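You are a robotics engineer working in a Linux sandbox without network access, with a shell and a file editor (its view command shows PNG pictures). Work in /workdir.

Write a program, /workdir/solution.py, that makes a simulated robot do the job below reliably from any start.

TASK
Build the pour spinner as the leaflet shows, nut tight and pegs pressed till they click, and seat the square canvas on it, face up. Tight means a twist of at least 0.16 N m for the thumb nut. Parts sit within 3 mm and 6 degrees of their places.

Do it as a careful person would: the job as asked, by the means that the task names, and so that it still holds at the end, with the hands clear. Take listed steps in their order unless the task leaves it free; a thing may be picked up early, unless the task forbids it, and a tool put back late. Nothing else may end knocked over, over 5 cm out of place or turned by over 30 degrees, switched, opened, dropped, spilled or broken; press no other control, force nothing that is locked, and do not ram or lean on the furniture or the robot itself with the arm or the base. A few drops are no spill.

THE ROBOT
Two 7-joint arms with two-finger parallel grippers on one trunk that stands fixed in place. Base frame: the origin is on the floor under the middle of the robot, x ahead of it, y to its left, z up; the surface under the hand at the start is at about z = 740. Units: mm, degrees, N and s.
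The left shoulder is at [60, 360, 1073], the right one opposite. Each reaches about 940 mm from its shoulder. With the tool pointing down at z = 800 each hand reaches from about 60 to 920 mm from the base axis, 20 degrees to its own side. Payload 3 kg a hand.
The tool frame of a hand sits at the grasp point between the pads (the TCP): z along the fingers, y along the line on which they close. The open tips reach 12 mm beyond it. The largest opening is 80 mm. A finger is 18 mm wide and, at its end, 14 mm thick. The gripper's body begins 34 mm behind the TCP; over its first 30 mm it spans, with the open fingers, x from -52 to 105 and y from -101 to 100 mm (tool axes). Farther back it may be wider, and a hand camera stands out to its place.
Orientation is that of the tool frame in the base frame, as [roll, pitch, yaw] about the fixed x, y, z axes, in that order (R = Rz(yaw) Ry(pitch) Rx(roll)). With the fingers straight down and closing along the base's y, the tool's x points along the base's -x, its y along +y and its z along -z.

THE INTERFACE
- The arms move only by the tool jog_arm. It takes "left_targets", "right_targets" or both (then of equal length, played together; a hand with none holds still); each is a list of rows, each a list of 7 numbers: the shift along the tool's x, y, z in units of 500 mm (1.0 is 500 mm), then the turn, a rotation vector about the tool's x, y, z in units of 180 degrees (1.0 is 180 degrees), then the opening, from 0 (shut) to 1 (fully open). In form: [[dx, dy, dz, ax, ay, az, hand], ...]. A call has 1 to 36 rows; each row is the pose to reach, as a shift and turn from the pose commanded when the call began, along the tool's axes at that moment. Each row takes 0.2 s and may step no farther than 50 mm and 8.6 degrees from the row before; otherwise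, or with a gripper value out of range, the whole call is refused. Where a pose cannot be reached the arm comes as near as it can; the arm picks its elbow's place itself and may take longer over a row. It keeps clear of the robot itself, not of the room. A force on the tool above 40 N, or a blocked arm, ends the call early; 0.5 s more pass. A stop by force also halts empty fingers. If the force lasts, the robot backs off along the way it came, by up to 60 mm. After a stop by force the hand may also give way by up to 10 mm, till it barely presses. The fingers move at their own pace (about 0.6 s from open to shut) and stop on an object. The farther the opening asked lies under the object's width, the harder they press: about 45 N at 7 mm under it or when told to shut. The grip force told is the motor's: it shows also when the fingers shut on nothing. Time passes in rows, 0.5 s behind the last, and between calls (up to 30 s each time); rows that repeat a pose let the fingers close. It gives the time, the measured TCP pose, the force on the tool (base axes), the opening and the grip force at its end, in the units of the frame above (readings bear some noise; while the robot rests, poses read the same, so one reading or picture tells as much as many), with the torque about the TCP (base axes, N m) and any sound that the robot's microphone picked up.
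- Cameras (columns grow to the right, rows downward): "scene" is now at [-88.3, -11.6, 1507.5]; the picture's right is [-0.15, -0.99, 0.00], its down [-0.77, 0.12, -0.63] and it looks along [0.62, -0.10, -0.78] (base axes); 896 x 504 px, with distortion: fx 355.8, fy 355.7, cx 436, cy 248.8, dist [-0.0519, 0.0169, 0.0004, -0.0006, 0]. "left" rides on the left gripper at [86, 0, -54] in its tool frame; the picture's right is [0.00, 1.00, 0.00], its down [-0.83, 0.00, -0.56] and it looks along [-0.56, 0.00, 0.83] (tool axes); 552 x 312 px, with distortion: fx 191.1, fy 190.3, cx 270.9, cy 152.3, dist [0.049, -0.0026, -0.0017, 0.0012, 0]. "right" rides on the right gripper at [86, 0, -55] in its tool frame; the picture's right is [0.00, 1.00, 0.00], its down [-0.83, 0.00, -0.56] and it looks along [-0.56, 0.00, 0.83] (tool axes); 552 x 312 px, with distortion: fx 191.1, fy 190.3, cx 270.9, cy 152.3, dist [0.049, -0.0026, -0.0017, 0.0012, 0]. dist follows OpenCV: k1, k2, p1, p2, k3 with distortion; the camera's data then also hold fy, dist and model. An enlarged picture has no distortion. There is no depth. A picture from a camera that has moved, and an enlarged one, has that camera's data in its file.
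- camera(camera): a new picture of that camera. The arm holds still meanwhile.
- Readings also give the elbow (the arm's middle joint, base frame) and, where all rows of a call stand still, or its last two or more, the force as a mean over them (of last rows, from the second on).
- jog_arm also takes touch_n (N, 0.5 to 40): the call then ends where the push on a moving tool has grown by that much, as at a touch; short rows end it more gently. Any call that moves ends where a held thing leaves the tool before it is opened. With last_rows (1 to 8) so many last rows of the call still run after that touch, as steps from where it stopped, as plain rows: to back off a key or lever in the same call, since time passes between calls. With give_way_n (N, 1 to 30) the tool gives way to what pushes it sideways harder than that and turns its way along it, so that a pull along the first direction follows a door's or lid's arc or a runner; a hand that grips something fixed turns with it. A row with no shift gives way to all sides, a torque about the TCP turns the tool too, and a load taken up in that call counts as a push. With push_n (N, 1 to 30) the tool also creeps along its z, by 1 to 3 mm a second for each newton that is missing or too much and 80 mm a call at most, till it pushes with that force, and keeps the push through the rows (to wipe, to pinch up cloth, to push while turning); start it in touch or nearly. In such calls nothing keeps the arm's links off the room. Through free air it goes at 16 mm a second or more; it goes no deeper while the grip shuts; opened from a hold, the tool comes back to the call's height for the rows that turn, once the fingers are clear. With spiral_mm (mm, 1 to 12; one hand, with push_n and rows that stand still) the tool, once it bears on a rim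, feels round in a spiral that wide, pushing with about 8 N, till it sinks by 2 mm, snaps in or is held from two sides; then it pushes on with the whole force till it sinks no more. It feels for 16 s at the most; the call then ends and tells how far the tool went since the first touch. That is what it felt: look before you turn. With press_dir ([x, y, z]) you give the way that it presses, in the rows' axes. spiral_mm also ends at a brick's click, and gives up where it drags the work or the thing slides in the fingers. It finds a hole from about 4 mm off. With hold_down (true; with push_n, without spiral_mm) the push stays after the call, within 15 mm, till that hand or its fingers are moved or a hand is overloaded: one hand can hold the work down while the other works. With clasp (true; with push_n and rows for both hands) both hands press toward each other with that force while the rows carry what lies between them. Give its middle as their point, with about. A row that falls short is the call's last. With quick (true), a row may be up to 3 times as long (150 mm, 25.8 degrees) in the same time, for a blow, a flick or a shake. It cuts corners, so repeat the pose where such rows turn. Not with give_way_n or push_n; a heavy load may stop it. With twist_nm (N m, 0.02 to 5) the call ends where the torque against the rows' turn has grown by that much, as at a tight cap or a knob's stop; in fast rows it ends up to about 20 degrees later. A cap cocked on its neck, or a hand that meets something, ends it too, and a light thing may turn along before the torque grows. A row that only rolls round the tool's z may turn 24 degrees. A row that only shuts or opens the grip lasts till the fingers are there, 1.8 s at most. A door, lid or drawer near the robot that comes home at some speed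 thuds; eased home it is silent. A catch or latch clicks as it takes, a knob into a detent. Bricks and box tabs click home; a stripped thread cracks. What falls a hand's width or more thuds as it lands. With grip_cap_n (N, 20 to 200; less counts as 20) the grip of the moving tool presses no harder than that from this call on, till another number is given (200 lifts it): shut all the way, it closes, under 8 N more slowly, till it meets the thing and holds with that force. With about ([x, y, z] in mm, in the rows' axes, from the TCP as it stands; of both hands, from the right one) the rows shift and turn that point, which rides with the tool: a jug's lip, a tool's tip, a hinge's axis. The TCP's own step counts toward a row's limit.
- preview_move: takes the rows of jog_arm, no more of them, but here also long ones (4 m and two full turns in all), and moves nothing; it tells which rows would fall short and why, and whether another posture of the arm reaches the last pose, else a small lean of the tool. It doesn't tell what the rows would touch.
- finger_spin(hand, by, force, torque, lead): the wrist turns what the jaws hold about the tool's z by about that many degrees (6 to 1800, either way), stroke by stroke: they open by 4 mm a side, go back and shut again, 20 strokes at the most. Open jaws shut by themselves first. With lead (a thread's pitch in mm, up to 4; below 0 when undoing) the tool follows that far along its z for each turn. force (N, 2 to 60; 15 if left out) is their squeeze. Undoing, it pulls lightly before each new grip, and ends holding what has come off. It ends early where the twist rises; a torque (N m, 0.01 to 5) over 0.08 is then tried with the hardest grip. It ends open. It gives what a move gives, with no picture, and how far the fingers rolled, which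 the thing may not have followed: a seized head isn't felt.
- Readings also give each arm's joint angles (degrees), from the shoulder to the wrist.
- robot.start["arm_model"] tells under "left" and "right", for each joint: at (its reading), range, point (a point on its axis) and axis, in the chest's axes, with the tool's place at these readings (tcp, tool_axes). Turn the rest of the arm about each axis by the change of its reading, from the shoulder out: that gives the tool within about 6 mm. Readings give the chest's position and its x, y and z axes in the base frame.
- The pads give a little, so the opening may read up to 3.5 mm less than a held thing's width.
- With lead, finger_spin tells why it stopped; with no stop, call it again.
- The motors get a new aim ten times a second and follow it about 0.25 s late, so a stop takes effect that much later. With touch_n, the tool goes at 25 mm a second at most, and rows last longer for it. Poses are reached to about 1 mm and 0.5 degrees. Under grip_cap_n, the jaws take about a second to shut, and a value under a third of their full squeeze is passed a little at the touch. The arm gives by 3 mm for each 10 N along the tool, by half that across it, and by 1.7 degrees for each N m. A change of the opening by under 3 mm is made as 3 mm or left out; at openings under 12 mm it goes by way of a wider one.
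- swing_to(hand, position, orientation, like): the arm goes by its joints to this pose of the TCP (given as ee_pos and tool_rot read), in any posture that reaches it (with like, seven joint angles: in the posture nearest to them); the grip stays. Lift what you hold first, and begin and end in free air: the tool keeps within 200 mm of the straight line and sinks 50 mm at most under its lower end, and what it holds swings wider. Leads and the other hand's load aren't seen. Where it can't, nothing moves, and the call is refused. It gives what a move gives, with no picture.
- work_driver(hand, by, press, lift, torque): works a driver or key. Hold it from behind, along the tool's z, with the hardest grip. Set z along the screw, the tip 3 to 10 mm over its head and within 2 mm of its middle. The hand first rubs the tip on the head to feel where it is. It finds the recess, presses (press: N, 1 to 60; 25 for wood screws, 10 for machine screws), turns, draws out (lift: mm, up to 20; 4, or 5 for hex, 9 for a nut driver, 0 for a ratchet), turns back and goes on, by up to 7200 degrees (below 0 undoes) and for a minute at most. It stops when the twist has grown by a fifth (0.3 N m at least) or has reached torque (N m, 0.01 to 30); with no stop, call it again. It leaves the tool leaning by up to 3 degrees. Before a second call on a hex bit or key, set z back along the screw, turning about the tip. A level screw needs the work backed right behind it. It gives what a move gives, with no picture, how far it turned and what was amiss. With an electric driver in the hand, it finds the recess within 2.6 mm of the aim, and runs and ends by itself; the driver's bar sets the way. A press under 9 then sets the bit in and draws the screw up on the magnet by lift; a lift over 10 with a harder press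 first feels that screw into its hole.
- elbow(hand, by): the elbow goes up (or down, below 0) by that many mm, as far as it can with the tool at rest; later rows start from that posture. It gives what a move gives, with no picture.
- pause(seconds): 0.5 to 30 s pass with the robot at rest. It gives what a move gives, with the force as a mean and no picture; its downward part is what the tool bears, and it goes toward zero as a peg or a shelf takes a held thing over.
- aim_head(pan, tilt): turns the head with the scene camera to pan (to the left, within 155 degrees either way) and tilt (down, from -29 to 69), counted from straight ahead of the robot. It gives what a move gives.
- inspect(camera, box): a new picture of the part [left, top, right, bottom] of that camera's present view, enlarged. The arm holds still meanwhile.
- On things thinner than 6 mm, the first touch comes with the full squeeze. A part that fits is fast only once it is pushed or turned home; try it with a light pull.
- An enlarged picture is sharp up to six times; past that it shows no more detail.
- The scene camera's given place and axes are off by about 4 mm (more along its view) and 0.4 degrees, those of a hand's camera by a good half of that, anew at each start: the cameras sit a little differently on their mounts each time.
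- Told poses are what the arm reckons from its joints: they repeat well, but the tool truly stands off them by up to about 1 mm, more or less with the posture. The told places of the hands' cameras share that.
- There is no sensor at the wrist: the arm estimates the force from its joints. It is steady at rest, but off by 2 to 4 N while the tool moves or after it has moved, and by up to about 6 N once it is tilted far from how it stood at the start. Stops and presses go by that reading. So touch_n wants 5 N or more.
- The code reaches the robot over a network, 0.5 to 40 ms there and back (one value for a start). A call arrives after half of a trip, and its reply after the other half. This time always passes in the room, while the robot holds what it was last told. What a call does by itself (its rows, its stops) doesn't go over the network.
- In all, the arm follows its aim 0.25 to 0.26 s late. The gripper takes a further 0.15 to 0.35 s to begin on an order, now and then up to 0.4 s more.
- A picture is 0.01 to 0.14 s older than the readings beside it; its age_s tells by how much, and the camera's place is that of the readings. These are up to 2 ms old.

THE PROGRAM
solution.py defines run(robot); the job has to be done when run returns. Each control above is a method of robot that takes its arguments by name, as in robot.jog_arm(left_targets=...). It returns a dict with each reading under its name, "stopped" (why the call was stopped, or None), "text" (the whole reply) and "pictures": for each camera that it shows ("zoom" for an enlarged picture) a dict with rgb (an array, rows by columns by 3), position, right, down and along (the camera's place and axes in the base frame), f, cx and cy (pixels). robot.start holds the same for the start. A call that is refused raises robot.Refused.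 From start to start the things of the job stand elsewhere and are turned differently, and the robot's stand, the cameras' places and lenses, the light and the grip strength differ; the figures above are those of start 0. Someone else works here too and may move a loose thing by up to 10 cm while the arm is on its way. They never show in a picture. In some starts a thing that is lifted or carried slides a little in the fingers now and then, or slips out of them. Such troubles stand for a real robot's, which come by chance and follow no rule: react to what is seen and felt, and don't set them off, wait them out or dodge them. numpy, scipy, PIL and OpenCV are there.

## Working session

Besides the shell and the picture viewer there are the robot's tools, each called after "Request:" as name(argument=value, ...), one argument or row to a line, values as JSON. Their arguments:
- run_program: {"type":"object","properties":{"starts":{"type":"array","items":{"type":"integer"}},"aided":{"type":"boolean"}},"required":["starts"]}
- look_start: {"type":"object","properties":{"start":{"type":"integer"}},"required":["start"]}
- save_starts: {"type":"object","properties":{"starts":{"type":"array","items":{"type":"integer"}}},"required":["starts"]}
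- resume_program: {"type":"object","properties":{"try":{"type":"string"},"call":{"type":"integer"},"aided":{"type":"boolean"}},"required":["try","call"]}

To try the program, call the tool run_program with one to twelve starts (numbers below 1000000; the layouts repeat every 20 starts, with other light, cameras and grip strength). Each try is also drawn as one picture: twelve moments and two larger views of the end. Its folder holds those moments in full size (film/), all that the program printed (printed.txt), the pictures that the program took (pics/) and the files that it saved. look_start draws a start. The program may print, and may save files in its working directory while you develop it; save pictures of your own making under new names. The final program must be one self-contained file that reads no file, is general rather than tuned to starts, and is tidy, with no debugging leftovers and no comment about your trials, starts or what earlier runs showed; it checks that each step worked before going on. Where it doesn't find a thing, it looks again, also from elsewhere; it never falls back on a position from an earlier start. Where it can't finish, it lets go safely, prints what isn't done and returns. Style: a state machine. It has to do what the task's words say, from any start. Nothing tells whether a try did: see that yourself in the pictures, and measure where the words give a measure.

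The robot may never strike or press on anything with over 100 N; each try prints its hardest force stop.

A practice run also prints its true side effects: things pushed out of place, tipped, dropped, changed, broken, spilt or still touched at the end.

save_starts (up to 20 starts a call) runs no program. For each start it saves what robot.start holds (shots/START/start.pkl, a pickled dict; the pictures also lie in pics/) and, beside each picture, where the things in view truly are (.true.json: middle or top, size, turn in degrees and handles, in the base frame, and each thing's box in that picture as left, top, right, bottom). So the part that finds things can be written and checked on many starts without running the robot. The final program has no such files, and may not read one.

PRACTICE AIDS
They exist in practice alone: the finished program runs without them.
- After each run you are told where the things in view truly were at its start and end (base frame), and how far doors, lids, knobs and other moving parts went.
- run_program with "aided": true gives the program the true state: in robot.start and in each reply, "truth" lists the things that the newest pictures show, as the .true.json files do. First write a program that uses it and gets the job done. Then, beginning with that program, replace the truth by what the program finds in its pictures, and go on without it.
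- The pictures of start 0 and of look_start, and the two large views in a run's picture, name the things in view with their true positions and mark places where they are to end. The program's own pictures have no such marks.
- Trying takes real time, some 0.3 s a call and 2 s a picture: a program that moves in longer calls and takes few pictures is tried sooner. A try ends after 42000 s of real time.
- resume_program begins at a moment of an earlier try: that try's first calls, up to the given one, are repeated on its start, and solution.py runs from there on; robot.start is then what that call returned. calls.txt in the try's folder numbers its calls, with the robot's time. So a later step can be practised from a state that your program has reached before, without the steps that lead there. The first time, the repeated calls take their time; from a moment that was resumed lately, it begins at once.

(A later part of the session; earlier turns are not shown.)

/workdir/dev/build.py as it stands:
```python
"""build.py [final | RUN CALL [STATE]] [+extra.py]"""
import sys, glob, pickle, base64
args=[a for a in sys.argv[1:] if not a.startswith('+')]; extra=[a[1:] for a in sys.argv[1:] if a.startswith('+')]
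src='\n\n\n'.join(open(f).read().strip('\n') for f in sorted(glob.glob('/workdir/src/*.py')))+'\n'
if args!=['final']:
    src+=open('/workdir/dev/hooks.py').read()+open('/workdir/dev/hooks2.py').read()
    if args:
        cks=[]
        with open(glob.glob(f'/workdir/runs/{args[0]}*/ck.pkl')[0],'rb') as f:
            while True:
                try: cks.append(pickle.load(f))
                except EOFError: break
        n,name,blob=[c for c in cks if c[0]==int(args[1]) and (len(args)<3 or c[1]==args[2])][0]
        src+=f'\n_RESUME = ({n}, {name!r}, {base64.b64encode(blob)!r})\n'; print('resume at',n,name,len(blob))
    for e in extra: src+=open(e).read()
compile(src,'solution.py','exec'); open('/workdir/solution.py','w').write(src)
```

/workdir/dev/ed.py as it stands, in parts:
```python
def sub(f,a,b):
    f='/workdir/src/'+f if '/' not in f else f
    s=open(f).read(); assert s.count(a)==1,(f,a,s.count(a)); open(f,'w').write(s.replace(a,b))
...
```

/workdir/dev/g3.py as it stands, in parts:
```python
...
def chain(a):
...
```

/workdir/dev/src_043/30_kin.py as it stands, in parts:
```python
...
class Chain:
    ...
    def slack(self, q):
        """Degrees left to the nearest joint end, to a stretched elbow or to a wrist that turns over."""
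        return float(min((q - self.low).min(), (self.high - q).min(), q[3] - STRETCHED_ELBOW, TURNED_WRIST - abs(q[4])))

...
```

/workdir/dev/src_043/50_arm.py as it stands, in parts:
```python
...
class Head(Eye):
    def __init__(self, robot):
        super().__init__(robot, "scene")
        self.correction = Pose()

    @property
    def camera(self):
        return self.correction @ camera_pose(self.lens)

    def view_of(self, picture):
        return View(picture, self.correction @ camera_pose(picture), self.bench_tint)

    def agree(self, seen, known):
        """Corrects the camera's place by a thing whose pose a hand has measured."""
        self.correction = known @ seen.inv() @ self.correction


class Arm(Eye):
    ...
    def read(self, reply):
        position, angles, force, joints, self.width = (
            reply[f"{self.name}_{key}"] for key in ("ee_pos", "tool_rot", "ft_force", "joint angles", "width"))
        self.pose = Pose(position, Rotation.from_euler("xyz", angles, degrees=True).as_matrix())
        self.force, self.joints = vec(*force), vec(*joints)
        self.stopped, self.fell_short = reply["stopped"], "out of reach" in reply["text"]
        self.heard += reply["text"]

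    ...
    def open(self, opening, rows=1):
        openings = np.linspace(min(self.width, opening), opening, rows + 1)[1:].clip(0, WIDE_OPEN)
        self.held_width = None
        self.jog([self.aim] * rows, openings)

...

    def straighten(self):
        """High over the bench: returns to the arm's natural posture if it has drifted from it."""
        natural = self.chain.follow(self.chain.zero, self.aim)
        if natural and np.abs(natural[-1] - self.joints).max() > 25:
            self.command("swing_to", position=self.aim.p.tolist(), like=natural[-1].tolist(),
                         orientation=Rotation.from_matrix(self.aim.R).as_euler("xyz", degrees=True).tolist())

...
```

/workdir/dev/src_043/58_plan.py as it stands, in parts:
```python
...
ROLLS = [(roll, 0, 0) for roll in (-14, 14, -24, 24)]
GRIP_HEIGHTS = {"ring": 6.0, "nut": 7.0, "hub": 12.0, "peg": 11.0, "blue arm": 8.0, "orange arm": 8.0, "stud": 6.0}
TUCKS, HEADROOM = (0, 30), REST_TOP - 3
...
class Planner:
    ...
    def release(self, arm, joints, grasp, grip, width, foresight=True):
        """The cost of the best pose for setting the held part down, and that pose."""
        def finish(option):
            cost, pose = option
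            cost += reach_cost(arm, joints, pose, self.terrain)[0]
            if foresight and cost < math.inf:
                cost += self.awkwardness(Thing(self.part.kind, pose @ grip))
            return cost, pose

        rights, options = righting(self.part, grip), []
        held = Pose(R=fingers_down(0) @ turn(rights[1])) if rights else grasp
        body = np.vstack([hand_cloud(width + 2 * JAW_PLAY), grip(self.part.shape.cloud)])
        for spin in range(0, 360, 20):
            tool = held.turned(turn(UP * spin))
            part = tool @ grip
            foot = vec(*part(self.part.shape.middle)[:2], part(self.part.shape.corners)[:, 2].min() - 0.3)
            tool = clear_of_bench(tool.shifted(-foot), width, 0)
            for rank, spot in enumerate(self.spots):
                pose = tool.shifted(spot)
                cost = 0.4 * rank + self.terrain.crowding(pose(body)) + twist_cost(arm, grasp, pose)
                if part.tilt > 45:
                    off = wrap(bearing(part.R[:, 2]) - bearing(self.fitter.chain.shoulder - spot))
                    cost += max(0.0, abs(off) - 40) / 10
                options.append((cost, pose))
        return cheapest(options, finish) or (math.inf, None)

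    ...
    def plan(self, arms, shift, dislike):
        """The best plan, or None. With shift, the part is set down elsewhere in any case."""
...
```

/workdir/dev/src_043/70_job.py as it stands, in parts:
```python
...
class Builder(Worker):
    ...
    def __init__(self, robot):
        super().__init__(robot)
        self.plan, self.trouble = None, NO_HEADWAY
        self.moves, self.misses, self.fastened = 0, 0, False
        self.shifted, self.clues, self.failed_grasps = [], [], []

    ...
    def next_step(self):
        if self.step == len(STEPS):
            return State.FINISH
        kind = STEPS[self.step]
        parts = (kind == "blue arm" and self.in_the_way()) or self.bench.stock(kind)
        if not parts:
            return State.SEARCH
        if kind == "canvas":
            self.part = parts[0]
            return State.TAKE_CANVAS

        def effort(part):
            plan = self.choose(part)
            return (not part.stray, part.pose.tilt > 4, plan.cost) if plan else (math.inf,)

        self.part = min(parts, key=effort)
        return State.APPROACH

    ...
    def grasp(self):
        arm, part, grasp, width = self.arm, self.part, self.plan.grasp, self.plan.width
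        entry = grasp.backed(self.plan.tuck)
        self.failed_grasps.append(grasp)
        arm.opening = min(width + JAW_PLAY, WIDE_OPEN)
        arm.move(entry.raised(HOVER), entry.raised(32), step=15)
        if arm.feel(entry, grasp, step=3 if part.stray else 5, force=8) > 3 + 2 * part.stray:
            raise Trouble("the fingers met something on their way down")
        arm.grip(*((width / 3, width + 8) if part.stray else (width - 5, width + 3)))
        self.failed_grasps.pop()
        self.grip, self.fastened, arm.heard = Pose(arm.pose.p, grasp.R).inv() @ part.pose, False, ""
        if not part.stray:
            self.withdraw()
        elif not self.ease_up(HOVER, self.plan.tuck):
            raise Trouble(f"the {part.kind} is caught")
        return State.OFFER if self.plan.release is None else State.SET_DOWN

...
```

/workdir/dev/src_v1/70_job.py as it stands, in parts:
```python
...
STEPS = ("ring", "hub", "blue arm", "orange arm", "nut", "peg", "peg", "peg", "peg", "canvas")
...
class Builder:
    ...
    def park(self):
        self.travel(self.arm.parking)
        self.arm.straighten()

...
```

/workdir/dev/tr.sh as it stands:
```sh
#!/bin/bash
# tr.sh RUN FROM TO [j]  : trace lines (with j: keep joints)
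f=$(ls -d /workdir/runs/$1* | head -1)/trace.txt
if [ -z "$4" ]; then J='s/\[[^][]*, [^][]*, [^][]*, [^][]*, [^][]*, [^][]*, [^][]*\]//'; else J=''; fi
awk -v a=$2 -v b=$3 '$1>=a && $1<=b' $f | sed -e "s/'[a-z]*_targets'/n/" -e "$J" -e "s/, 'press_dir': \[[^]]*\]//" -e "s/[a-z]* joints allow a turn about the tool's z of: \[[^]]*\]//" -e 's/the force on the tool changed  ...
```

```bash
cd /workdir && grep -h REFUSED runs/*/dev.txt | cut -c1-200 | sort | uniq -c | sort -rn | head -5; python3 - <<'EOF'
exec(open('dev/ed.py').read())
sub('58_plan.py','"peg": 11.0, "blue arm": 8.0','"peg": 12.5, "blue arm": 8.0')
sub('58_plan.py','part(self.part.shape.corners)[:, 2].min() - 0.3)','part(self.part.shape.corners)[:, 2].min() - 0.9)')
sub('70_job.py','''        self.failed_grasps.pop()
''','''        if self.plan.release is None:
            self.failed_grasps.pop()
''')
sub('70_job.py','''        kind = STEPS[self.step]
        parts = (kind''','''        if self.arm.twisted:
            self.park()
        kind = STEPS[self.step]
        parts = (kind''')
sub('50_arm.py','''    def straighten(self):''','''    @property
    def twisted(self):
        """Whether the shoulder has turned over, or a joint has come to its end."""
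        return abs(self.joints[2]) > 90 or self.chain.slack(self.joints) < 3

    def straighten(self):''')
EOF
sed -i 's/failed_grasps/spent_grasps/g' src/*.py; grep -n "spent_grasps\|tried in vain" src/*.py dev/hooks*.py; grep -n "failed_grasps" dev/*.py | head; cat dev/hooks2.py; python3 dev/build.py final && python3 dev/lint.py
```

```text
src/70_job.py:43:        self.shifted, self.clues, self.spent_grasps = [], [], []
src/70_job.py:96:        """Plans a grasp. It favours the one that the hand hovers over, and shuns those that were tried in vain."""
src/70_job.py:99:            return 4 * elsewhere + 8 * sum(max(grasp.gap(tried)) < SAME_GRASP for tried in self.spent_grasps)
src/70_job.py:146:        self.spent_grasps.append(first.grasp)
src/70_job.py:152:        self.spent_grasps.append(grasp)
src/70_job.py:159:            self.spent_grasps.pop()
src/70_job.py:322:        self.empty_places, self.spent_grasps, self.trouble, self.fitter.heard = [], [], NO_HEADWAY, ""
dev/h1.py:4:    print(n,fmt(part.pose),'joints',arm.joints,'failed',len(b.failed_grasps),[ (t.kind,t.middle.round().tolist()) for t in b.bench.loose])
dev/hooks2.py:84:        for k, v in dict(fastened=False, failed_grasps=[], clues=[], empty_places=[]).items(): b.__dict__.setdefault(k, v)
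dev/solution_029.py:1853:        self.shifted, self.clues, self.failed_grasps = [], [], []
dev/solution_029.py:1909:            return 4 * elsewhere + 8 * sum(max(grasp.gap(tried)) < SAME_GRASP for tried in self.failed_grasps)
dev/solution_029.py:1954:        self.failed_grasps.append(first.grasp)
dev/solution_029.py:1960:        self.failed_grasps.append(grasp)
dev/solution_029.py:1966:        self.failed_grasps.pop()
dev/solution_029.py:2130:        self.empty_places, self.failed_grasps = [], []

def _wrap_states():
    for st in State:
        def make(name, f):
            def g(self):
                import copy
                r = self.robot; objs = [self, self.head, self.fitter, self.helper]
                for o in objs: o.robot = None
                try: pickle.dump((name, self), open(f'ck_{_N[0]:03d}_{name}.pkl', 'wb')) if False else _save(name, self)
                finally:
                    for o in objs: o.robot = r
                t = time.process_time()
                log('==', name, self.part.kind if self.part else '', fmt(self.part.pose) if self.part and name in ('approach', 'grasp') else '')
                try: return f(self)
                except Exception as e:
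                    if not isinstance(e, (Trouble, r.Refused)): print('BUG', repr(e)); log('BUG', traceback.format_exc())
                    log('TROUBLE', e); _LOG.append(e)
                    if len(_LOG) < _SHOW: print(f'[{_N[0]}] {name} {self.part.kind if self.part else ""}: {str(e)[:70]}')
                    if len(_LOG) > _ABORT: self.moves = 999
                    raise
                finally:
                    if time.process_time() - t > 8: log('cpu', round(time.process_time() - t, 1))
            return g
        setattr(Builder, st.name.lower(), make(st.name.lower(), getattr(Builder, st.name.lower())))
def _flat(o, memo):
    if isinstance(o, Shape): return ('@shape', next(k for k, v in SHAPES.items() if v is o))
    if isinstance(o, tuple) and hasattr(o, '_fields'): return ('@nt', type(o).__name__, [_flat(x, memo) for x in o])
    if isinstance(o, Exception): return str(o)
    if isinstance(o, (list, tuple)): return ('@seq', isinstance(o, tuple), [_flat(x, memo) for x in o])
    if isinstance(o, (Builder, Eye, Bench, Thing, Pose, Chain)):
        if id(o) in memo: return ('@ref', id(o))
        memo[id(o)] = o
        return ('@obj', type(o).__name__, id(o), {k: ({**v, 'rgb': np.zeros(np.shape(v['rgb']), np.uint8)} if k == 'lens' else _flat(v, memo)) for k, v in vars(o).items()})
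    return o
def _unflat(o, memo):
    if not (isinstance(o, tuple) and o and isinstance(o[0], str) and o[0][:1] == '@'): return o
    if o[0] == '@shape': return SHAPES[o[1]]
    if o[0] == '@nt': 
        v = [_unflat(x, memo) for x in o[2]]
        if o[1] == 'Plan' and len(v) == 5: v.insert(3, 0)
        return globals()[o[1]](*v)
    if o[0] == '@seq': return (tuple if o[1] else list)(_unflat(x, memo) for x in o[2])
    if o[0] == '@ref': return memo[o[1]]
    x = memo[o[2]] = object.__new__(globals()[o[1]])
    for k, v in o[3].items(): x.__dict__[k] = _unflat(v, memo)
    return x
def _save(name, b):
    import zlib
    with open('ck.pkl', 'ab') as f: pickle.dump((_N[0], name, zlib.compress(pickle.dumps(_flat(b, {})), 1)), f)
def _wrap_fn(owner, name, show):
    f = getattr(owner, name) if owner else globals()[name]
    def g(*a, **k):
        r = f(*a, **k); s = show(r, *a)
        if s: log('  ', name, s)
        return r
    setattr(owner, name, g) if owner else globals().__setitem__(name, g)
def _show_refine(r, shape, guess, *a):
    import sys
    fr = sys._getframe(2).f_code.co_name
    if fr in ('find_parts', '<genexpr>', 'refine_any') or sys._getframe(3).f_code.co_name == '<genexpr>': return None
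    return f'{fr} {next((k for k, v in SHAPES.items() if v is shape), "")} s={r.score:.2f} at {r.pose.p.round(1)} d={(r.pose.p - guess.p).round(2)} r={turn_of(r.pose.R @ guess.R.T).round(1)}'
_RESUME, _SHOW, _ABORT = None, 7, 20
def _install():
    _wrap_states()
    _wrap_fn(None, 'refine', _show_refine)
    _wrap_fn(None, 'refine_any', lambda r, shape, *a: f'{__import__("sys")._getframe(2).f_code.co_name} {next((k for k, v in SHAPES.items() if v is shape), "")} s={r.score:.2f} {fmt(r.pose)}')
    _wrap_fn(Bulk, 'clumps', lambda r, *a: str([p.round().tolist() for p in r[:6]]))
    _wrap_fn(Planner, 'stroke', lambda r, *a: 'None' if r is None else f'{r.arm.name} cost {r.cost:.1f} tuck {r.tuck} {fmt(r.start)} to {r.end.p.round()}')
    _wrap_fn(None, 'find_parts', lambda r, v, kind, *a: kind + ' ' + ' | '.join(f'{f.score:.2f} {f.pose(SHAPES[kind].middle).round()} t{f.pose.tilt:.0f}' for f in r))
    _wrap_fn(Builder, 'choose', lambda r, b, part: 'None' if r is None else f'{r.arm.name} cost {r.cost:.1f} {r.grasp.p.round()} tuck {r.tuck} yaw {hand_yaw(r.grasp):.0f} lean {angle_between(r.grasp.R[:, 2], -UP):.0f} ' + ('direct' if r.release is None else f'release {r.release.p.round()}'))
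    _wrap_fn(Builder, 'measure_grip', lambda r, b, *a: f'{r} {fmt(b.grip)}')
    _wrap_fn(Builder, 'lower_to', lambda r, b, *a: f'{b.height_held():.1f} off {((b.arm.pose @ b.grip).p - b.seat.p)[:2] @ b.arm.pose.R[:2, :2]}')
    _wrap_fn(Arm, 'home_in', lambda r, arm, pose, point, tol: f'miss {(arm.pose(point) - pose(point)) @ pose.R}')
    _wrap_fn(None, 'plan_scoop', lambda r, *a: 'None' if r is None else f'slant {r.slant} cost {r.cost:.1f} yaw {r.canvas.yaw:.0f} along {r.hold.p[1]} ' + ' '.join(f'{p.p.round()} dip {90 - angle_between(p.R[:, 2], -UP):.1f}' for p in r[4:]))
def run(robot):
    _install()
    proxy = Proxy(robot)
    if _RESUME is None:
        b, state = Builder(proxy), State.SURVEY
    else:
        import zlib, base64
        n, name, blob = _RESUME; _N[0] = n
        b, state = _unflat(pickle.loads(zlib.decompress(base64.b64decode(blob))), {}), State[name.upper()]
        for k, v in dict(fastened=False, failed_grasps=[], clues=[], empty_places=[]).items(): b.__dict__.setdefault(k, v)
        if 'fixtures' in vars(b.bench):
            b.bench.rest = vars(b.bench).pop('fixtures')[1]; b.bench.leaflet = Thing('leaflet', level(b.bench.base.pose.p + (150, 0, 0)))
            for t in b.bench.fixtures + b.bench.loose + b.bench.fitted: t.stray = False
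        for o in (b, b.head, b.fitter, b.helper): o.robot = proxy
    state = globals().get('_before', lambda b, s: s)(b, state)
    b.run(state)
    print('steps done', b.step, 'cpu', round(time.process_time()))
2413 lines
```

```bash
cd /workdir && sed -i 's/failed_grasps=\[\]/spent_grasps=[]/' dev/hooks2.py && python3 dev/build.py 043_start221 315 next_step
```

```text
resume at 315 next_step 674353
```

Request:
resume_program(
  try="043_start221",
  call=315,
  aided=true,
)

```text
start 221: the program ran to its end; ended at 950 s after 148 calls; force stops 0; side effects: none; picture: runs/044_start221/film.png
truly, at the start (base frame, mm): thrust ring middle [426.0, -182.0, 746.0], turned -27.0 degrees; slotted hub middle [499.0, -421.0, 754.0], turned -130.0 degrees; blue spinner arm middle [608.0, 3.0, 753.0], turned 3.0 degrees; orange spinner arm middle [568.0, 78.0, 753.0], turned 4.0 degrees; square canvas middle [647.0, -412.0, 783.0], turned -89.0 degrees; thumb nut middle [393.0, -326.0, 747.0], turned 157.0 degrees; canvas peg middle [444.0, -33.0, 752.0], turned 119.0 degrees; canvas peg middle [350.0, 16.0, 752.0], turned 69.0 degrees; canvas peg middle [617.0, -282.0, 752.0], turned 164.0 degrees; canvas peg middle [495.0, -263.0, 752.0], turned -26.0 degrees; long whisk middle [635.0, 183.0, 841.0], turned -90.0 degrees; canvas rest middle [647.0, -412.0, 757.0], turned -89.0 degrees; whisk holder middle [635.0, 230.0, 814.0], turned -90.0 degrees; red-tipped battery middle [635.0, 235.0, 771.0], turned -90.0 degrees; battery cap middle [510.0, 185.0, 752.0], turned -90.0 degrees; spinner base middle [610.0, -140.0, 780.0], turned -90.0 degrees
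truly, at the end (base frame, mm): blue spinner arm middle [609.0, -139.0, 805.0], turned -44.0 degrees; orange spinner arm middle [610.0, -139.0, 805.0], turned -134.0 degrees; square canvas middle [610.0, -140.0, 837.0], turned -89.0 degrees; canvas peg middle [548.0, -202.0, 823.0], turned 131.0 degrees; canvas peg middle [673.0, -200.0, 823.0], turned 122.0 degrees; mixer arm middle [485.0, 584.0, 750.0], turned -90.0 degrees; mixer stand base middle [595.0, 425.0, 764.0], turned -90.0 degrees; green mixing beaker middle [510.0, 270.0, 779.0], turned -90.0 degrees; canvas rest middle [647.0, -412.0, 757.0], turned -89.0 degrees; red-tipped battery middle [635.0, 280.0, 771.0], turned -90.0 degrees
steps done 10 cpu 38
```

```bash
cd /workdir && cp -r src dev/src_045 && python3 dev/build.py && sh dev/tr.sh 044_start221 316 322 | cut -c1-130
```

```text
316 695.4 jog r {n: 19} [389.0,-504.4,1072.9] [179.9,-0.1,180.0] [-0.1,0.4,3.2] 45.2 0.1 
317 696.5 pause r {seconds: 0.5} [389.2,-504.2,1073.0] [179.9,-0.1,180.0] [-0.2,0.4,3.3] 45.2 0.0 
318 701.9 swing_to r {hand: right,position: [389.52,-504.11999999999995,1072.96],like: ,orientation: [179.94000002071402,-0.060000
319 708.3 jog r {n: 19} [459.1,4.9,809.1] [-179.9,-0.1,-179.9] [-1.0,0.6,2.8] 35.2 0.0 
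320 709.4 pause r {seconds: 0.5} [459.3,4.6,809.1] [180.0,-0.1,-180.0] [-1.3,0.6,2.9] 35.2 0.0 
321 None inspect r {camera: right,box: [189,113,356,207]} 
322 711.7 jog r {n: 3} [458.3,5.3,787.6] [180.0,-0.1,-179.9] [-0.6,-0.1,2.4] 35.2 0.2 
```

Request:
run_program(
  starts=[228,229,230,231,232,233,234,235,236,237,238,239],
  aided=true,
)

```text
start 228: the program ran to its end; ended at 865 s after 436 calls; force stops 0; side effects: none; picture: runs/045_start228/film.png
truly, at the start (base frame, mm): thrust ring middle [728.0, -16.0, 746.0], turned 30.0 degrees; slotted hub middle [368.0, -46.0, 754.0], turned -113.0 degrees; blue spinner arm middle [617.0, 84.0, 753.0], turned -4.0 degrees; orange spinner arm middle [421.0, 117.0, 753.0], turned 110.0 degrees; square canvas middle [602.0, -269.0, 783.0], turned -112.0 degrees; thumb nut middle [586.0, 219.0, 747.0], turned -123.0 degrees; canvas peg middle [435.0, -103.0, 752.0], turned -89.0 degrees; canvas peg middle [665.0, 139.0, 752.0], turned -74.0 degrees; canvas peg middle [708.0, -108.0, 752.0], turned -90.0 degrees; canvas peg middle [487.0, -81.0, 752.0], turned -35.0 degrees; canvas rest middle [602.0, -269.0, 757.0], turned -112.0 degrees; long whisk middle [635.0, 283.0, 841.0], turned -90.0 degrees; battery cap middle [510.0, 285.0, 752.0], turned -90.0 degrees; green mixing beaker middle [510.0, 370.0, 779.0], turned -90.0 degrees; whisk holder middle [635.0, 330.0, 814.0], turned -90.0 degrees; red-tipped battery middle [635.0, 335.0, 771.0], turned -90.0 degrees
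truly, at the end (base frame, mm): thrust ring middle [610.0, -40.0, 770.0], turned 91.0 degrees; slotted hub middle [609.0, -40.0, 790.0], turned -136.0 degrees; blue spinner arm middle [610.0, -41.0, 805.0], turned 134.0 degrees; orange spinner arm middle [610.0, -41.0, 805.0], turned 44.0 degrees; square canvas middle [610.0, -42.0, 836.0], turned -91.0 degrees; thumb nut middle [610.0, -40.0, 817.0], turned -48.0 degrees; canvas peg middle [549.0, 22.0, 823.0], turned 7.0 degrees; canvas peg middle [671.0, -104.0, 823.0], turned 130.0 degrees; canvas peg middle [546.0, -102.0, 823.0], turned 49.0 degrees; canvas peg middle [673.0, 20.0, 823.0], turned -132.0 degrees; green mixing beaker middle [510.0, 370.0, 779.0], turned -90.0 degrees; mixer stand base middle [595.0, 524.0, 764.0], turned -90.0 degrees; mixer arm middle [485.0, 684.0, 750.0], turned -90.0 degrees; long whisk middle [635.0, 283.0, 841.0], turned -90.0 degrees; battery cap middle [510.0, 285.0, 752.0], turned -90.0 degrees; red-tipped battery middle [635.0, 380.0, 771.0], turned -90.0 degrees
steps done 10 cpu 68

start 229: the program ran to its end; ended at 770 s after 381 calls; force stops 0; side effects: none; picture: runs/045_start229/film.png
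truly, at the start (base frame, mm): thrust ring middle [485.0, -205.0, 746.0], turned -84.0 degrees; slotted hub middle [486.0, 1.0, 754.0], turned -72.0 degrees; blue spinner arm middle [570.0, 98.0, 753.0], turned 3.0 degrees; orange spinner arm middle [629.0, 197.0, 753.0], turned -1.0 degrees; square canvas middle [624.0, -311.0, 783.0], turned -70.0 degrees; thumb nut middle [406.0, 107.0, 747.0], turned -178.0 degrees; canvas peg middle [364.0, 52.0, 752.0], turned -39.0 degrees; canvas peg middle [382.0, 162.0, 752.0], turned 150.0 degrees; canvas peg middle [549.0, -160.0, 752.0], turned -76.0 degrees; canvas peg middle [488.0, -93.0, 752.0], turned -72.0 degrees; long whisk middle [635.0, 283.0, 841.0], turned -90.0 degrees; battery cap middle [510.0, 285.0, 752.0], turned -90.0 degrees; whisk holder middle [635.0, 330.0, 814.0], turned -90.0 degrees; red-tipped battery middle [635.0, 335.0, 771.0], turned -90.0 degrees; spinner base middle [610.0, -40.0, 780.0], turned -90.0 degrees; green mixing beaker middle [510.0, 370.0, 779.0], turned -90.0 degrees
truly, at the end (base frame, mm): thrust ring middle [610.0, -40.0, 770.0], turned -23.0 degrees; slotted hub middle [610.0, -40.0, 790.0], turned -45.0 degrees; blue spinner arm middle [611.0, -41.0, 805.0], turned 135.0 degrees; orange spinner arm middle [610.0, -40.0, 805.0], turned -135.0 degrees; square canvas middle [611.0, -40.0, 837.0], turned -91.0 degrees; thumb nut middle [610.0, -40.0, 817.0], turned -117.0 degrees; canvas peg middle [549.0, 22.0, 823.0], turned -42.0 degrees; canvas peg middle [548.0, -102.0, 823.0], turned 56.0 degrees; canvas peg middle [673.0, 21.0, 823.0], turned -165.0 degrees; canvas peg middle [672.0, -103.0, 823.0], turned 129.0 degrees; green mixing beaker middle [510.0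, 370.0, 779.0], turned -90.0 degrees; mixer stand base middle [595.0, 524.0, 764.0], turned -90.0 degrees; mixer arm middle [485.0, 684.0, 750.0], turned -90.0 degrees; long whisk middle [635.0, 283.0, 841.0], turned -90.0 degrees; battery cap middle [510.0, 285.0, 752.0], turned -90.0 degrees; red-tipped battery middle [635.0, 380.0, 771.0], turned -90.0 degrees
steps done 10 cpu 59

start 230: the program ran to its end; ended at 793 s after 406 calls; force stops 0; side effects: none; picture: runs/045_start230/film.png
truly, at the start (base frame, mm): thrust ring middle [476.0, 211.0, 746.0], turned 91.0 degrees; slotted hub middle [472.0, -135.0, 754.0], turned 108.0 degrees; blue spinner arm middle [646.0, 87.0, 753.0], turned 1.0 degrees; orange spinner arm middle [615.0, 189.0, 753.0], turned 164.0 degrees; square canvas middle [597.0, -287.0, 783.0], turned -99.0 degrees; thumb nut middle [412.0, 28.0, 747.0], turned 131.0 degrees; canvas peg middle [474.0, -1.0, 752.0], turned 176.0 degrees; canvas peg middle [715.0, 0.0, 752.0], turned -63.0 degrees; canvas peg middle [511.0, 78.0, 752.0], turned 89.0 degrees; canvas peg middle [737.0, -152.0, 752.0], turned 109.0 degrees; long whisk middle [635.0, 283.0, 841.0], turned -90.0 degrees; red-tipped battery middle [635.0, 335.0, 771.0], turned -90.0 degrees; canvas rest middle [597.0, -287.0, 757.0], turned -99.0 degrees; whisk holder middle [635.0, 330.0, 814.0], turned -90.0 degrees; red-tipped battery middle [635.0, 380.0, 771.0], turned -90.0 degrees; green mixing beaker middle [510.0, 370.0, 779.0], turned -90.0 degrees
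truly, at the end (base frame, mm): thrust ring middle [610.0, -40.0, 770.0], turned 122.0 degrees; slotted hub middle [610.0, -39.0, 790.0], turned 45.0 degrees; blue spinner arm middle [610.0, -40.0, 805.0], turned -45.0 degrees; orange spinner arm middle [610.0, -40.0, 805.0], turned -135.0 degrees; square canvas middle [610.0, -40.0, 837.0], turned -90.0 degrees; thumb nut middle [610.0, -40.0, 817.0], turned -109.0 degrees; canvas peg middle [673.0, -102.0, 823.0], turned 134.0 degrees; canvas peg middle [548.0, 22.0, 823.0], turned 141.0 degrees; canvas peg middle [672.0, 22.0, 823.0], turned 54.0 degrees; canvas peg middle [548.0, -102.0, 823.0], turned 39.0 degrees; green mixing beaker middle [510.0, 370.0, 779.0], turned -90.0 degrees; mixer stand base middle [595.0, 524.0, 764.0], turned -90.0 degrees; mixer arm middle [485.0, 684.0, 750.0], turned -90.0 degrees; long whisk middle [635.0, 283.0, 841.0], turned -90.0 degrees; battery cap middle [510.0, 285.0, 752.0], turned -90.0 degrees; red-tipped battery middle [635.0, 380.0, 771.0], turned -90.0 degrees
[321] set_down peg: the part slipped out of the fingers
steps done 10 cpu 70

start 231: the program ran to its end; ended at 883 s after 453 calls; force stops 0; side effects: none; picture: runs/045_start231/film.png
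truly, at the start (base frame, mm): thrust ring middle [314.0, 48.0, 746.0], turned 63.0 degrees; slotted hub middle [442.0, -27.0, 754.0], turned -71.0 degrees; blue spinner arm middle [644.0, 113.0, 753.0], turned 152.0 degrees; orange spinner arm middle [682.0, 229.0, 753.0], turned -180.0 degrees; square canvas middle [616.0, -299.0, 783.0], turned -81.0 degrees; thumb nut middle [686.0, -187.0, 747.0], turned 38.0 degrees; canvas peg middle [548.0, -142.0, 752.0], turned -82.0 degrees; canvas peg middle [432.0, 98.0, 752.0], turned 77.0 degrees; canvas peg middle [365.0, -149.0, 752.0], turned 158.0 degrees; canvas peg middle [479.0, -174.0, 752.0], turned 63.0 degrees; canvas rest middle [616.0, -299.0, 757.0], turned -81.0 degrees; long whisk middle [635.0, 283.0, 841.0], turned -90.0 degrees; battery cap middle [510.0, 285.0, 752.0], turned -90.0 degrees; green mixing beaker middle [510.0, 370.0, 779.0], turned -90.0 degrees; whisk holder middle [635.0, 330.0, 814.0], turned -90.0 degrees; red-tipped battery middle [635.0, 335.0, 771.0], turned -90.0 degrees
truly, at the end (base frame, mm): thrust ring middle [610.0, -40.0, 770.0], turned 95.0 degrees; slotted hub middle [610.0, -40.0, 790.0], turned -46.0 degrees; blue spinner arm middle [611.0, -40.0, 805.0], turned -46.0 degrees; orange spinner arm middle [610.0, -40.0, 805.0], turned -136.0 degrees; square canvas middle [611.0, -40.0, 837.0], turned -91.0 degrees; thumb nut middle [610.0, -40.0, 817.0], turned 120.0 degrees; canvas peg middle [674.0, 21.0, 823.0], turned -169.0 degrees; canvas peg middle [672.0, -103.0, 823.0], turned 119.0 degrees; canvas peg middle [547.0, -101.0, 823.0], turned 43.0 degrees; canvas peg middle [549.0, 23.0, 823.0], turned 132.0 degrees; green mixing beaker middle [510.0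, 370.0, 779.0], turned -90.0 degrees; mixer stand base middle [595.0, 524.0, 764.0], turned -90.0 degrees; mixer arm middle [485.0, 684.0, 750.0], turned -90.0 degrees; long whisk middle [635.0, 283.0, 841.0], turned -90.0 degrees; battery cap middle [510.0, 285.0, 752.0], turned -90.0 degrees; red-tipped battery middle [635.0, 380.0, 771.0], turned -90.0 degrees
steps done 10 cpu 76

start 232: the program ran to its end; ended at 757 s after 388 calls; force stops 0; side effects: none; picture: runs/045_start232/film.png
truly, at the start (base frame, mm): thrust ring middle [456.0, -307.0, 746.0], turned -151.0 degrees; slotted hub middle [538.0, -257.0, 754.0], turned -143.0 degrees; blue spinner arm middle [404.0, -109.0, 753.0], turned 162.0 degrees; orange spinner arm middle [645.0, 63.0, 753.0], turned -11.0 degrees; square canvas middle [652.0, -410.0, 783.0], turned -96.0 degrees; thumb nut middle [697.0, -16.0, 747.0], turned -148.0 degrees; canvas peg middle [582.0, -5.0, 752.0], turned 52.0 degrees; canvas peg middle [431.0, 12.0, 752.0], turned -126.0 degrees; canvas peg middle [636.0, -269.0, 752.0], turned -92.0 degrees; canvas peg middle [411.0, -371.0, 752.0], turned 87.0 degrees; long whisk middle [685.0, 183.0, 841.0], turned -90.0 degrees; battery cap middle [560.0, 185.0, 752.0], turned -90.0 degrees; green mixing beaker middle [560.0, 270.0, 779.0], turned -90.0 degrees; whisk holder middle [685.0, 230.0, 814.0], turned -90.0 degrees; red-tipped battery middle [685.0, 235.0, 771.0], turned -90.0 degrees; spinner base middle [660.0, -140.0, 780.0], turned -90.0 degrees
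truly, at the end (base frame, mm): thrust ring middle [660.0, -139.0, 770.0], turned -108.0 degrees; slotted hub middle [659.0, -139.0, 790.0], turned 134.0 degrees; blue spinner arm middle [659.0, -140.0, 805.0], turned 134.0 degrees; orange spinner arm middle [659.0, -140.0, 805.0], turned -136.0 degrees; square canvas middle [660.0, -140.0, 836.0], turned -91.0 degrees; thumb nut middle [660.0, -140.0, 817.0], turned -119.0 degrees; canvas peg middle [720.0, -203.0, 823.0], turned 152.0 degrees; canvas peg middle [722.0, -79.0, 823.0], turned -136.0 degrees; canvas peg middle [598.0, -77.0, 823.0], turned 106.0 degrees; mixer arm middle [535.0, 584.0, 750.0], turned -90.0 degrees; green mixing beaker middle [560.0, 270.0, 779.0], turned -90.0 degrees; mixer stand base middle [645.0, 425.0, 764.0], turned -90.0 degrees; canvas rest middle [652.0, -410.0, 757.0], turned -96.0 degrees
steps done 10 cpu 62

start 233: the program ran to its end; ended at 769 s after 375 calls; force stops 0; side effects: none; picture: runs/045_start233/film.png
truly, at the start (base frame, mm): thrust ring middle [378.0, -117.0, 746.0], turned 20.0 degrees; slotted hub middle [463.0, -31.0, 754.0], turned -21.0 degrees; blue spinner arm middle [656.0, 103.0, 753.0], turned -4.0 degrees; orange spinner arm middle [609.0, 183.0, 753.0], turned 171.0 degrees; square canvas middle [664.0, -285.0, 783.0], turned -80.0 degrees; thumb nut middle [443.0, 247.0, 747.0], turned 39.0 degrees; canvas peg middle [520.0, 70.0, 752.0], turned 170.0 degrees; canvas peg middle [408.0, 45.0, 752.0], turned -79.0 degrees; canvas peg middle [467.0, 133.0, 752.0], turned -81.0 degrees; canvas peg middle [497.0, -96.0, 752.0], turned -83.0 degrees; long whisk middle [635.0, 283.0, 841.0], turned -90.0 degrees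; red-tipped battery middle [635.0, 335.0, 771.0], turned -90.0 degrees; whisk holder middle [635.0, 330.0, 814.0], turned -90.0 degrees; red-tipped battery middle [635.0, 380.0, 771.0], turned -90.0 degrees; green mixing beaker middle [510.0, 370.0, 779.0], turned -90.0 degrees; battery cap middle [510.0, 285.0, 752.0], turned -90.0 degrees
truly, at the end (base frame, mm): thrust ring middle [609.0, -40.0, 770.0], turned 64.0 degrees; slotted hub middle [609.0, -39.0, 790.0], turned -45.0 degrees; blue spinner arm middle [609.0, -40.0, 805.0], turned 135.0 degrees; orange spinner arm middle [609.0, -40.0, 805.0], turned 45.0 degrees; square canvas middle [610.0, -40.0, 836.0], turned -90.0 degrees; thumb nut middle [609.0, -40.0, 817.0], turned 129.0 degrees; canvas peg middle [671.0, 23.0, 822.0], turned 76.0 degrees; canvas peg middle [547.0, -102.0, 823.0], turned -141.0 degrees; canvas peg middle [547.0, 22.0, 823.0], turned -51.0 degrees; canvas peg middle [672.0, -102.0, 823.0], turned -23.0 degrees; green mixing beaker middle [510.0, 370.0, 779.0], turned -90.0 degrees; mixer stand base middle [595.0, 524.0, 764.0], turned -90.0 degrees; mixer arm middle [485.0, 684.0, 750.0], turned -90.0 degrees; long whisk middle [635.0, 283.0, 841.0], turned -90.0 degrees; battery cap middle [510.0, 285.0, 752.0], turned -90.0 degrees; red-tipped battery middle [635.0, 380.0, 771.0], turned -90.0 degrees
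steps done 10 cpu 57

start 234: the program ran to its end; ended at 795 s after 405 calls; force stops 0; side effects: none; picture: runs/045_start234/film.png
truly, at the start (base frame, mm): thrust ring middle [431.0, 68.0, 746.0], turned 113.0 degrees; slotted hub middle [537.0, -253.0, 754.0], turned -11.0 degrees; blue spinner arm middle [526.0, -92.0, 753.0], turned -75.0 degrees; orange spinner arm middle [618.0, 52.0, 753.0], turned 5.0 degrees; square canvas middle [692.0, -291.0, 783.0], turned -90.0 degrees; thumb nut middle [544.0, -398.0, 747.0], turned -67.0 degrees; canvas peg middle [545.0, 149.0, 752.0], turned -165.0 degrees; canvas peg middle [769.0, -60.0, 752.0], turned 149.0 degrees; canvas peg middle [485.0, -373.0, 752.0], turned 31.0 degrees; canvas peg middle [473.0, -279.0, 752.0], turned -100.0 degrees; canvas rest middle [692.0, -291.0, 757.0], turned -90.0 degrees; spinner base middle [660.0, -90.0, 780.0], turned -90.0 degrees; battery cap middle [560.0, 235.0, 752.0], turned -90.0 degrees; green mixing beaker middle [560.0, 320.0, 779.0], turned -90.0 degrees
truly, at the end (base frame, mm): thrust ring middle [660.0, -90.0, 770.0], turned 67.0 degrees; slotted hub middle [660.0, -89.0, 790.0], turned 45.0 degrees; blue spinner arm middle [661.0, -90.0, 805.0], turned 135.0 degrees; orange spinner arm middle [660.0, -90.0, 805.0], turned 45.0 degrees; square canvas middle [659.0, -90.0, 836.0], turned -90.0 degrees; thumb nut middle [660.0, -90.0, 817.0], turned 68.0 degrees; canvas peg middle [723.0, -152.0, 823.0], turned 103.0 degrees; canvas peg middle [722.0, -28.0, 823.0], turned 26.0 degrees; canvas peg middle [598.0, -152.0, 823.0], turned 51.0 degrees; canvas peg middle [598.0, -28.0, 823.0], turned -72.0 degrees; mixer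 arm middle [535.0, 634.0, 750.0], turned -90.0 degrees; green mixing beaker middle [560.0, 320.0, 779.0], turned -90.0 degrees; mixer stand base middle [645.0, 474.0, 764.0], turned -90.0 degrees; battery cap middle [560.0, 235.0, 752.0], turned -90.0 degrees
[36] grasp ring: the fingers did not close on the part
steps done 10 cpu 64

start 235: the program ran to its end; ended at 818 s after 423 calls; force stops 0; side effects: none; picture: runs/045_start235/film.png
truly, at the start (base frame, mm): thrust ring middle [406.0, 90.0, 746.0], turned -30.0 degrees; slotted hub middle [378.0, -213.0, 754.0], turned 142.0 degrees; blue spinner arm middle [625.0, 86.0, 753.0], turned -1.0 degrees; orange spinner arm middle [642.0, 209.0, 753.0], turned -8.0 degrees; square canvas middle [642.0, -299.0, 783.0], turned -98.0 degrees; thumb nut middle [462.0, -279.0, 747.0], turned 165.0 degrees; canvas peg middle [452.0, -8.0, 752.0], turned 18.0 degrees; canvas peg middle [551.0, 140.0, 752.0], turned -16.0 degrees; canvas peg middle [539.0, -163.0, 752.0], turned 129.0 degrees; canvas peg middle [485.0, -132.0, 752.0], turned 129.0 degrees; long whisk middle [635.0, 283.0, 841.0], turned -90.0 degrees; battery cap middle [510.0, 285.0, 752.0], turned -90.0 degrees; whisk holder middle [635.0, 330.0, 814.0], turned -90.0 degrees; red-tipped battery middle [635.0, 335.0, 771.0], turned -90.0 degrees; green mixing beaker middle [510.0, 370.0, 779.0], turned -90.0 degrees; canvas rest middle [642.0, -299.0, 757.0], turned -98.0 degrees
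truly, at the end (base frame, mm): thrust ring middle [610.0, -39.0, 770.0], turned -1.0 degrees; slotted hub middle [611.0, -40.0, 790.0], turned 137.0 degrees; blue spinner arm middle [611.0, -40.0, 805.0], turned -42.0 degrees; orange spinner arm middle [611.0, -40.0, 805.0], turned -132.0 degrees; square canvas middle [610.0, -40.0, 837.0], turned -87.0 degrees; thumb nut middle [610.0, -40.0, 817.0], turned -75.0 degrees; canvas peg middle [546.0, 19.0, 823.0], turned 135.0 degrees; canvas peg middle [670.0, 25.0, 823.0], turned -103.0 degrees; canvas peg middle [552.0, -105.0, 823.0], turned 46.0 degrees; canvas peg middle [676.0, -99.0, 823.0], turned 127.0 degrees; green mixing beaker middle [510.0, 370.0, 779.0], turned -90.0 degrees; mixer stand base middle [595.0, 525.0, 764.0], turned -90.0 degrees; mixer arm middle [485.0, 684.0, 750.0], turned -90.0 degrees; long whisk middle [635.0, 283.0, 841.0], turned -90.0 degrees; battery cap middle [510.0, 285.0, 752.0], turned -90.0 degrees; red-tipped battery middle [635.0, 380.0, 771.0], turned -90.0 degrees
[133] grasp orange arm: the part slipped out of the fingers
steps done 10 cpu 71

start 236: the program ran to its end; ended at 794 s after 408 calls; force stops 0; side effects: none; picture: runs/045_start236/film.png
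truly, at the start (base frame, mm): thrust ring middle [530.0, 213.0, 746.0], turned -34.0 degrees; slotted hub middle [403.0, -209.0, 754.0], turned -175.0 degrees; blue spinner arm middle [595.0, 104.0, 753.0], turned -5.0 degrees; orange spinner arm middle [621.0, 159.0, 753.0], turned 2.0 degrees; square canvas middle [638.0, -299.0, 783.0], turned -98.0 degrees; thumb nut middle [524.0, -145.0, 747.0], turned 121.0 degrees; canvas peg middle [502.0, 14.0, 752.0], turned 138.0 degrees; canvas peg middle [607.0, 219.0, 752.0], turned 159.0 degrees; canvas peg middle [477.0, -62.0, 752.0], turned 150.0 degrees; canvas peg middle [420.0, -18.0, 752.0], turned -75.0 degrees; long whisk middle [635.0, 283.0, 841.0], turned -90.0 degrees; canvas rest middle [638.0, -299.0, 757.0], turned -98.0 degrees; battery cap middle [510.0, 285.0, 752.0], turned -90.0 degrees; spinner base middle [610.0, -40.0, 780.0], turned -90.0 degrees; whisk holder middle [635.0, 330.0, 814.0], turned -90.0 degrees; red-tipped battery middle [635.0, 335.0, 771.0], turned -90.0 degrees
truly, at the end (base frame, mm): thrust ring middle [610.0, -40.0, 770.0], turned -48.0 degrees; slotted hub middle [610.0, -40.0, 790.0], turned 135.0 degrees; blue spinner arm middle [610.0, -40.0, 805.0], turned -46.0 degrees; orange spinner arm middle [610.0, -40.0, 805.0], turned -135.0 degrees; square canvas middle [609.0, -41.0, 836.0], turned -90.0 degrees; thumb nut middle [610.0, -40.0, 817.0], turned -133.0 degrees; canvas peg middle [549.0, 22.0, 823.0], turned 124.0 degrees; canvas peg middle [672.0, -103.0, 823.0], turned 130.0 degrees; canvas peg middle [672.0, 21.0, 823.0], turned 146.0 degrees; canvas peg middle [547.0, -102.0, 823.0], turned -146.0 degrees; green mixing beaker middle [510.0, 370.0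, 779.0], turned -90.0 degrees; mixer stand base middle [595.0, 524.0, 764.0], turned -90.0 degrees; mixer arm middle [485.0, 684.0, 750.0], turned -90.0 degrees; long whisk middle [635.0, 283.0, 841.0], turned -90.0 degrees; battery cap middle [510.0, 285.0, 752.0], turned -90.0 degrees; red-tipped battery middle [635.0, 380.0, 771.0], turned -90.0 degrees
steps done 10 cpu 62

start 237: the program ran to its end; ended at 799 s after 405 calls; force stops 0; side effects: none; picture: runs/045_start237/film.png
truly, at the start (base frame, mm): thrust ring middle [399.0, 107.0, 746.0], turned -52.0 degrees; slotted hub middle [487.0, -195.0, 754.0], turned -102.0 degrees; blue spinner arm middle [745.0, -26.0, 753.0], turned 89.0 degrees; orange spinner arm middle [649.0, 140.0, 753.0], turned 10.0 degrees; square canvas middle [634.0, -283.0, 783.0], turned -88.0 degrees; thumb nut middle [464.0, -39.0, 747.0], turned 29.0 degrees; canvas peg middle [428.0, 213.0, 752.0], turned -70.0 degrees; canvas peg middle [582.0, 75.0, 752.0], turned 117.0 degrees; canvas peg middle [454.0, 111.0, 752.0], turned 85.0 degrees; canvas peg middle [320.0, -206.0, 752.0], turned -168.0 degrees; long whisk middle [635.0, 283.0, 841.0], turned -90.0 degrees; red-tipped battery middle [635.0, 335.0, 771.0], turned -90.0 degrees; whisk holder middle [635.0, 330.0, 814.0], turned -90.0 degrees; green mixing beaker middle [510.0, 370.0, 779.0], turned -90.0 degrees; red-tipped battery middle [635.0, 380.0, 771.0], turned -90.0 degrees; battery cap middle [510.0, 285.0, 752.0], turned -90.0 degrees
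truly, at the end (base frame, mm): thrust ring middle [611.0, -40.0, 770.0], turned -23.0 degrees; slotted hub middle [610.0, -39.0, 790.0], turned -45.0 degrees; blue spinner arm middle [611.0, -40.0, 805.0], turned -45.0 degrees; orange spinner arm middle [611.0, -40.0, 805.0], turned -135.0 degrees; square canvas middle [610.0, -40.0, 837.0], turned -90.0 degrees; thumb nut middle [610.0, -40.0, 817.0], turned 165.0 degrees; canvas peg middle [672.0, -102.0, 823.0], turned 134.0 degrees; canvas peg middle [549.0, 22.0, 823.0], turned 121.0 degrees; canvas peg middle [548.0, -101.0, 823.0], turned 27.0 degrees; canvas peg middle [673.0, 22.0, 822.0], turned -138.0 degrees; green mixing beaker middle [510.0, 370.0, 779.0], turned -90.0 degrees; mixer stand base middle [595.0, 524.0, 764.0], turned -90.0 degrees; mixer arm middle [485.0, 684.0, 750.0], turned -90.0 degrees; long whisk middle [635.0, 283.0, 841.0], turned -90.0 degrees; battery cap middle [510.0, 285.0, 752.0], turned -90.0 degrees; red-tipped battery middle [635.0, 380.0, 771.0], turned -90.0 degrees
steps done 10 cpu 66

start 238: the program ran to its end; ended at 862 s after 422 calls; force stops 0; side effects: none; picture: runs/045_start238/film.png
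truly, at the start (base frame, mm): thrust ring middle [450.0, -18.0, 746.0], turned -153.0 degrees; slotted hub middle [438.0, 138.0, 754.0], turned -158.0 degrees; blue spinner arm middle [422.0, 218.0, 753.0], turned 6.0 degrees; orange spinner arm middle [720.0, 175.0, 753.0], turned 76.0 degrees; square canvas middle [625.0, -279.0, 783.0], turned -65.0 degrees; thumb nut middle [440.0, -83.0, 747.0], turned 180.0 degrees; canvas peg middle [566.0, 209.0, 752.0], turned -91.0 degrees; canvas peg middle [716.0, 6.0, 752.0], turned 95.0 degrees; canvas peg middle [455.0, 44.0, 752.0], turned 3.0 degrees; canvas peg middle [444.0, -319.0, 752.0], turned -170.0 degrees; canvas rest middle [625.0, -279.0, 757.0], turned -65.0 degrees; long whisk middle [635.0, 283.0, 841.0], turned -90.0 degrees; green mixing beaker middle [510.0, 370.0, 779.0], turned -90.0 degrees; battery cap middle [510.0, 285.0, 752.0], turned -90.0 degrees; spinner base middle [610.0, -40.0, 780.0], turned -90.0 degrees; red-tipped battery middle [635.0, 335.0, 771.0], turned -90.0 degrees
truly, at the end (base frame, mm): thrust ring middle [610.0, -40.0, 770.0], turned -168.0 degrees; slotted hub middle [610.0, -39.0, 790.0], turned -135.0 degrees; blue spinner arm middle [609.0, -40.0, 805.0], turned -45.0 degrees; orange spinner arm middle [610.0, -40.0, 805.0], turned 44.0 degrees; square canvas middle [610.0, -40.0, 837.0], turned -91.0 degrees; thumb nut middle [610.0, -40.0, 817.0], turned -82.0 degrees; canvas peg middle [547.0, -101.0, 823.0], turned -174.0 degrees; canvas peg middle [672.0, 22.0, 823.0], turned 49.0 degrees; canvas peg middle [548.0, 23.0, 823.0], turned 140.0 degrees; canvas peg middle [671.0, -102.0, 823.0], turned 142.0 degrees; green mixing beaker middle [510.0,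 370.0, 779.0], turned -90.0 degrees; mixer stand base middle [595.0, 524.0, 764.0], turned -90.0 degrees; mixer arm middle [485.0, 684.0, 750.0], turned -90.0 degrees; long whisk middle [635.0, 283.0, 841.0], turned -90.0 degrees; battery cap middle [510.0, 285.0, 752.0], turned -90.0 degrees; red-tipped battery middle [635.0, 380.0, 771.0], turned -90.0 degrees
steps done 10 cpu 70

start 239: the program ran to its end; ended at 705 s after 364 calls; force stops 0; side effects: none; picture: runs/045_start239/film.png
truly, at the start (base frame, mm): thrust ring middle [383.0, -166.0, 746.0], turned -128.0 degrees; slotted hub middle [546.0, -129.0, 754.0], turned -9.0 degrees; blue spinner arm middle [682.0, 45.0, 753.0], turned -5.0 degrees; orange spinner arm middle [683.0, 136.0, 753.0], turned -165.0 degrees; square canvas middle [618.0, -288.0, 783.0], turned -81.0 degrees; thumb nut middle [444.0, -165.0, 747.0], turned -86.0 degrees; canvas peg middle [480.0, 48.0, 752.0], turned 178.0 degrees; canvas peg middle [487.0, 112.0, 752.0], turned -6.0 degrees; canvas peg middle [502.0, -60.0, 752.0], turned 77.0 degrees; canvas peg middle [398.0, -230.0, 752.0], turned -167.0 degrees; long whisk middle [685.0, 233.0, 841.0], turned -90.0 degrees; canvas rest middle [618.0, -288.0, 757.0], turned -81.0 degrees; battery cap middle [560.0, 235.0, 752.0], turned -90.0 degrees; green mixing beaker middle [560.0, 320.0, 779.0], turned -90.0 degrees; whisk holder middle [685.0, 280.0, 814.0], turned -90.0 degrees; red-tipped battery middle [685.0, 285.0, 771.0], turned -90.0 degrees
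truly, at the end (base frame, mm): thrust ring middle [660.0, -90.0, 770.0], turned -137.0 degrees; slotted hub middle [660.0, -90.0, 790.0], turned -45.0 degrees; blue spinner arm middle [661.0, -90.0, 805.0], turned -45.0 degrees; orange spinner arm middle [660.0, -90.0, 805.0], turned 45.0 degrees; square canvas middle [660.0, -90.0, 836.0], turned -89.0 degrees; thumb nut middle [660.0, -90.0, 817.0], turned 33.0 degrees; canvas peg middle [723.0, -151.0, 823.0], turned 127.0 degrees; canvas peg middle [598.0, -152.0, 823.0], turned -138.0 degrees; canvas peg middle [722.0, -28.0, 823.0], turned -37.0 degrees; canvas peg middle [598.0, -28.0, 823.0], turned -47.0 degrees; mixer arm middle [535.0, 634.0, 750.0], turned -90.0 degrees; green mixing beaker middle [560.0, 320.0, 779.0], turned -90.0 degrees; mixer stand base middle [645.0, 475.0, 764.0], turned -90.0 degrees; canvas rest middle [618.0, -288.0, 757.0], turned -81.0 degrees; battery cap middle [560.0, 235.0, 752.0], turned -90.0 degrees
steps done 10 cpu 56
```

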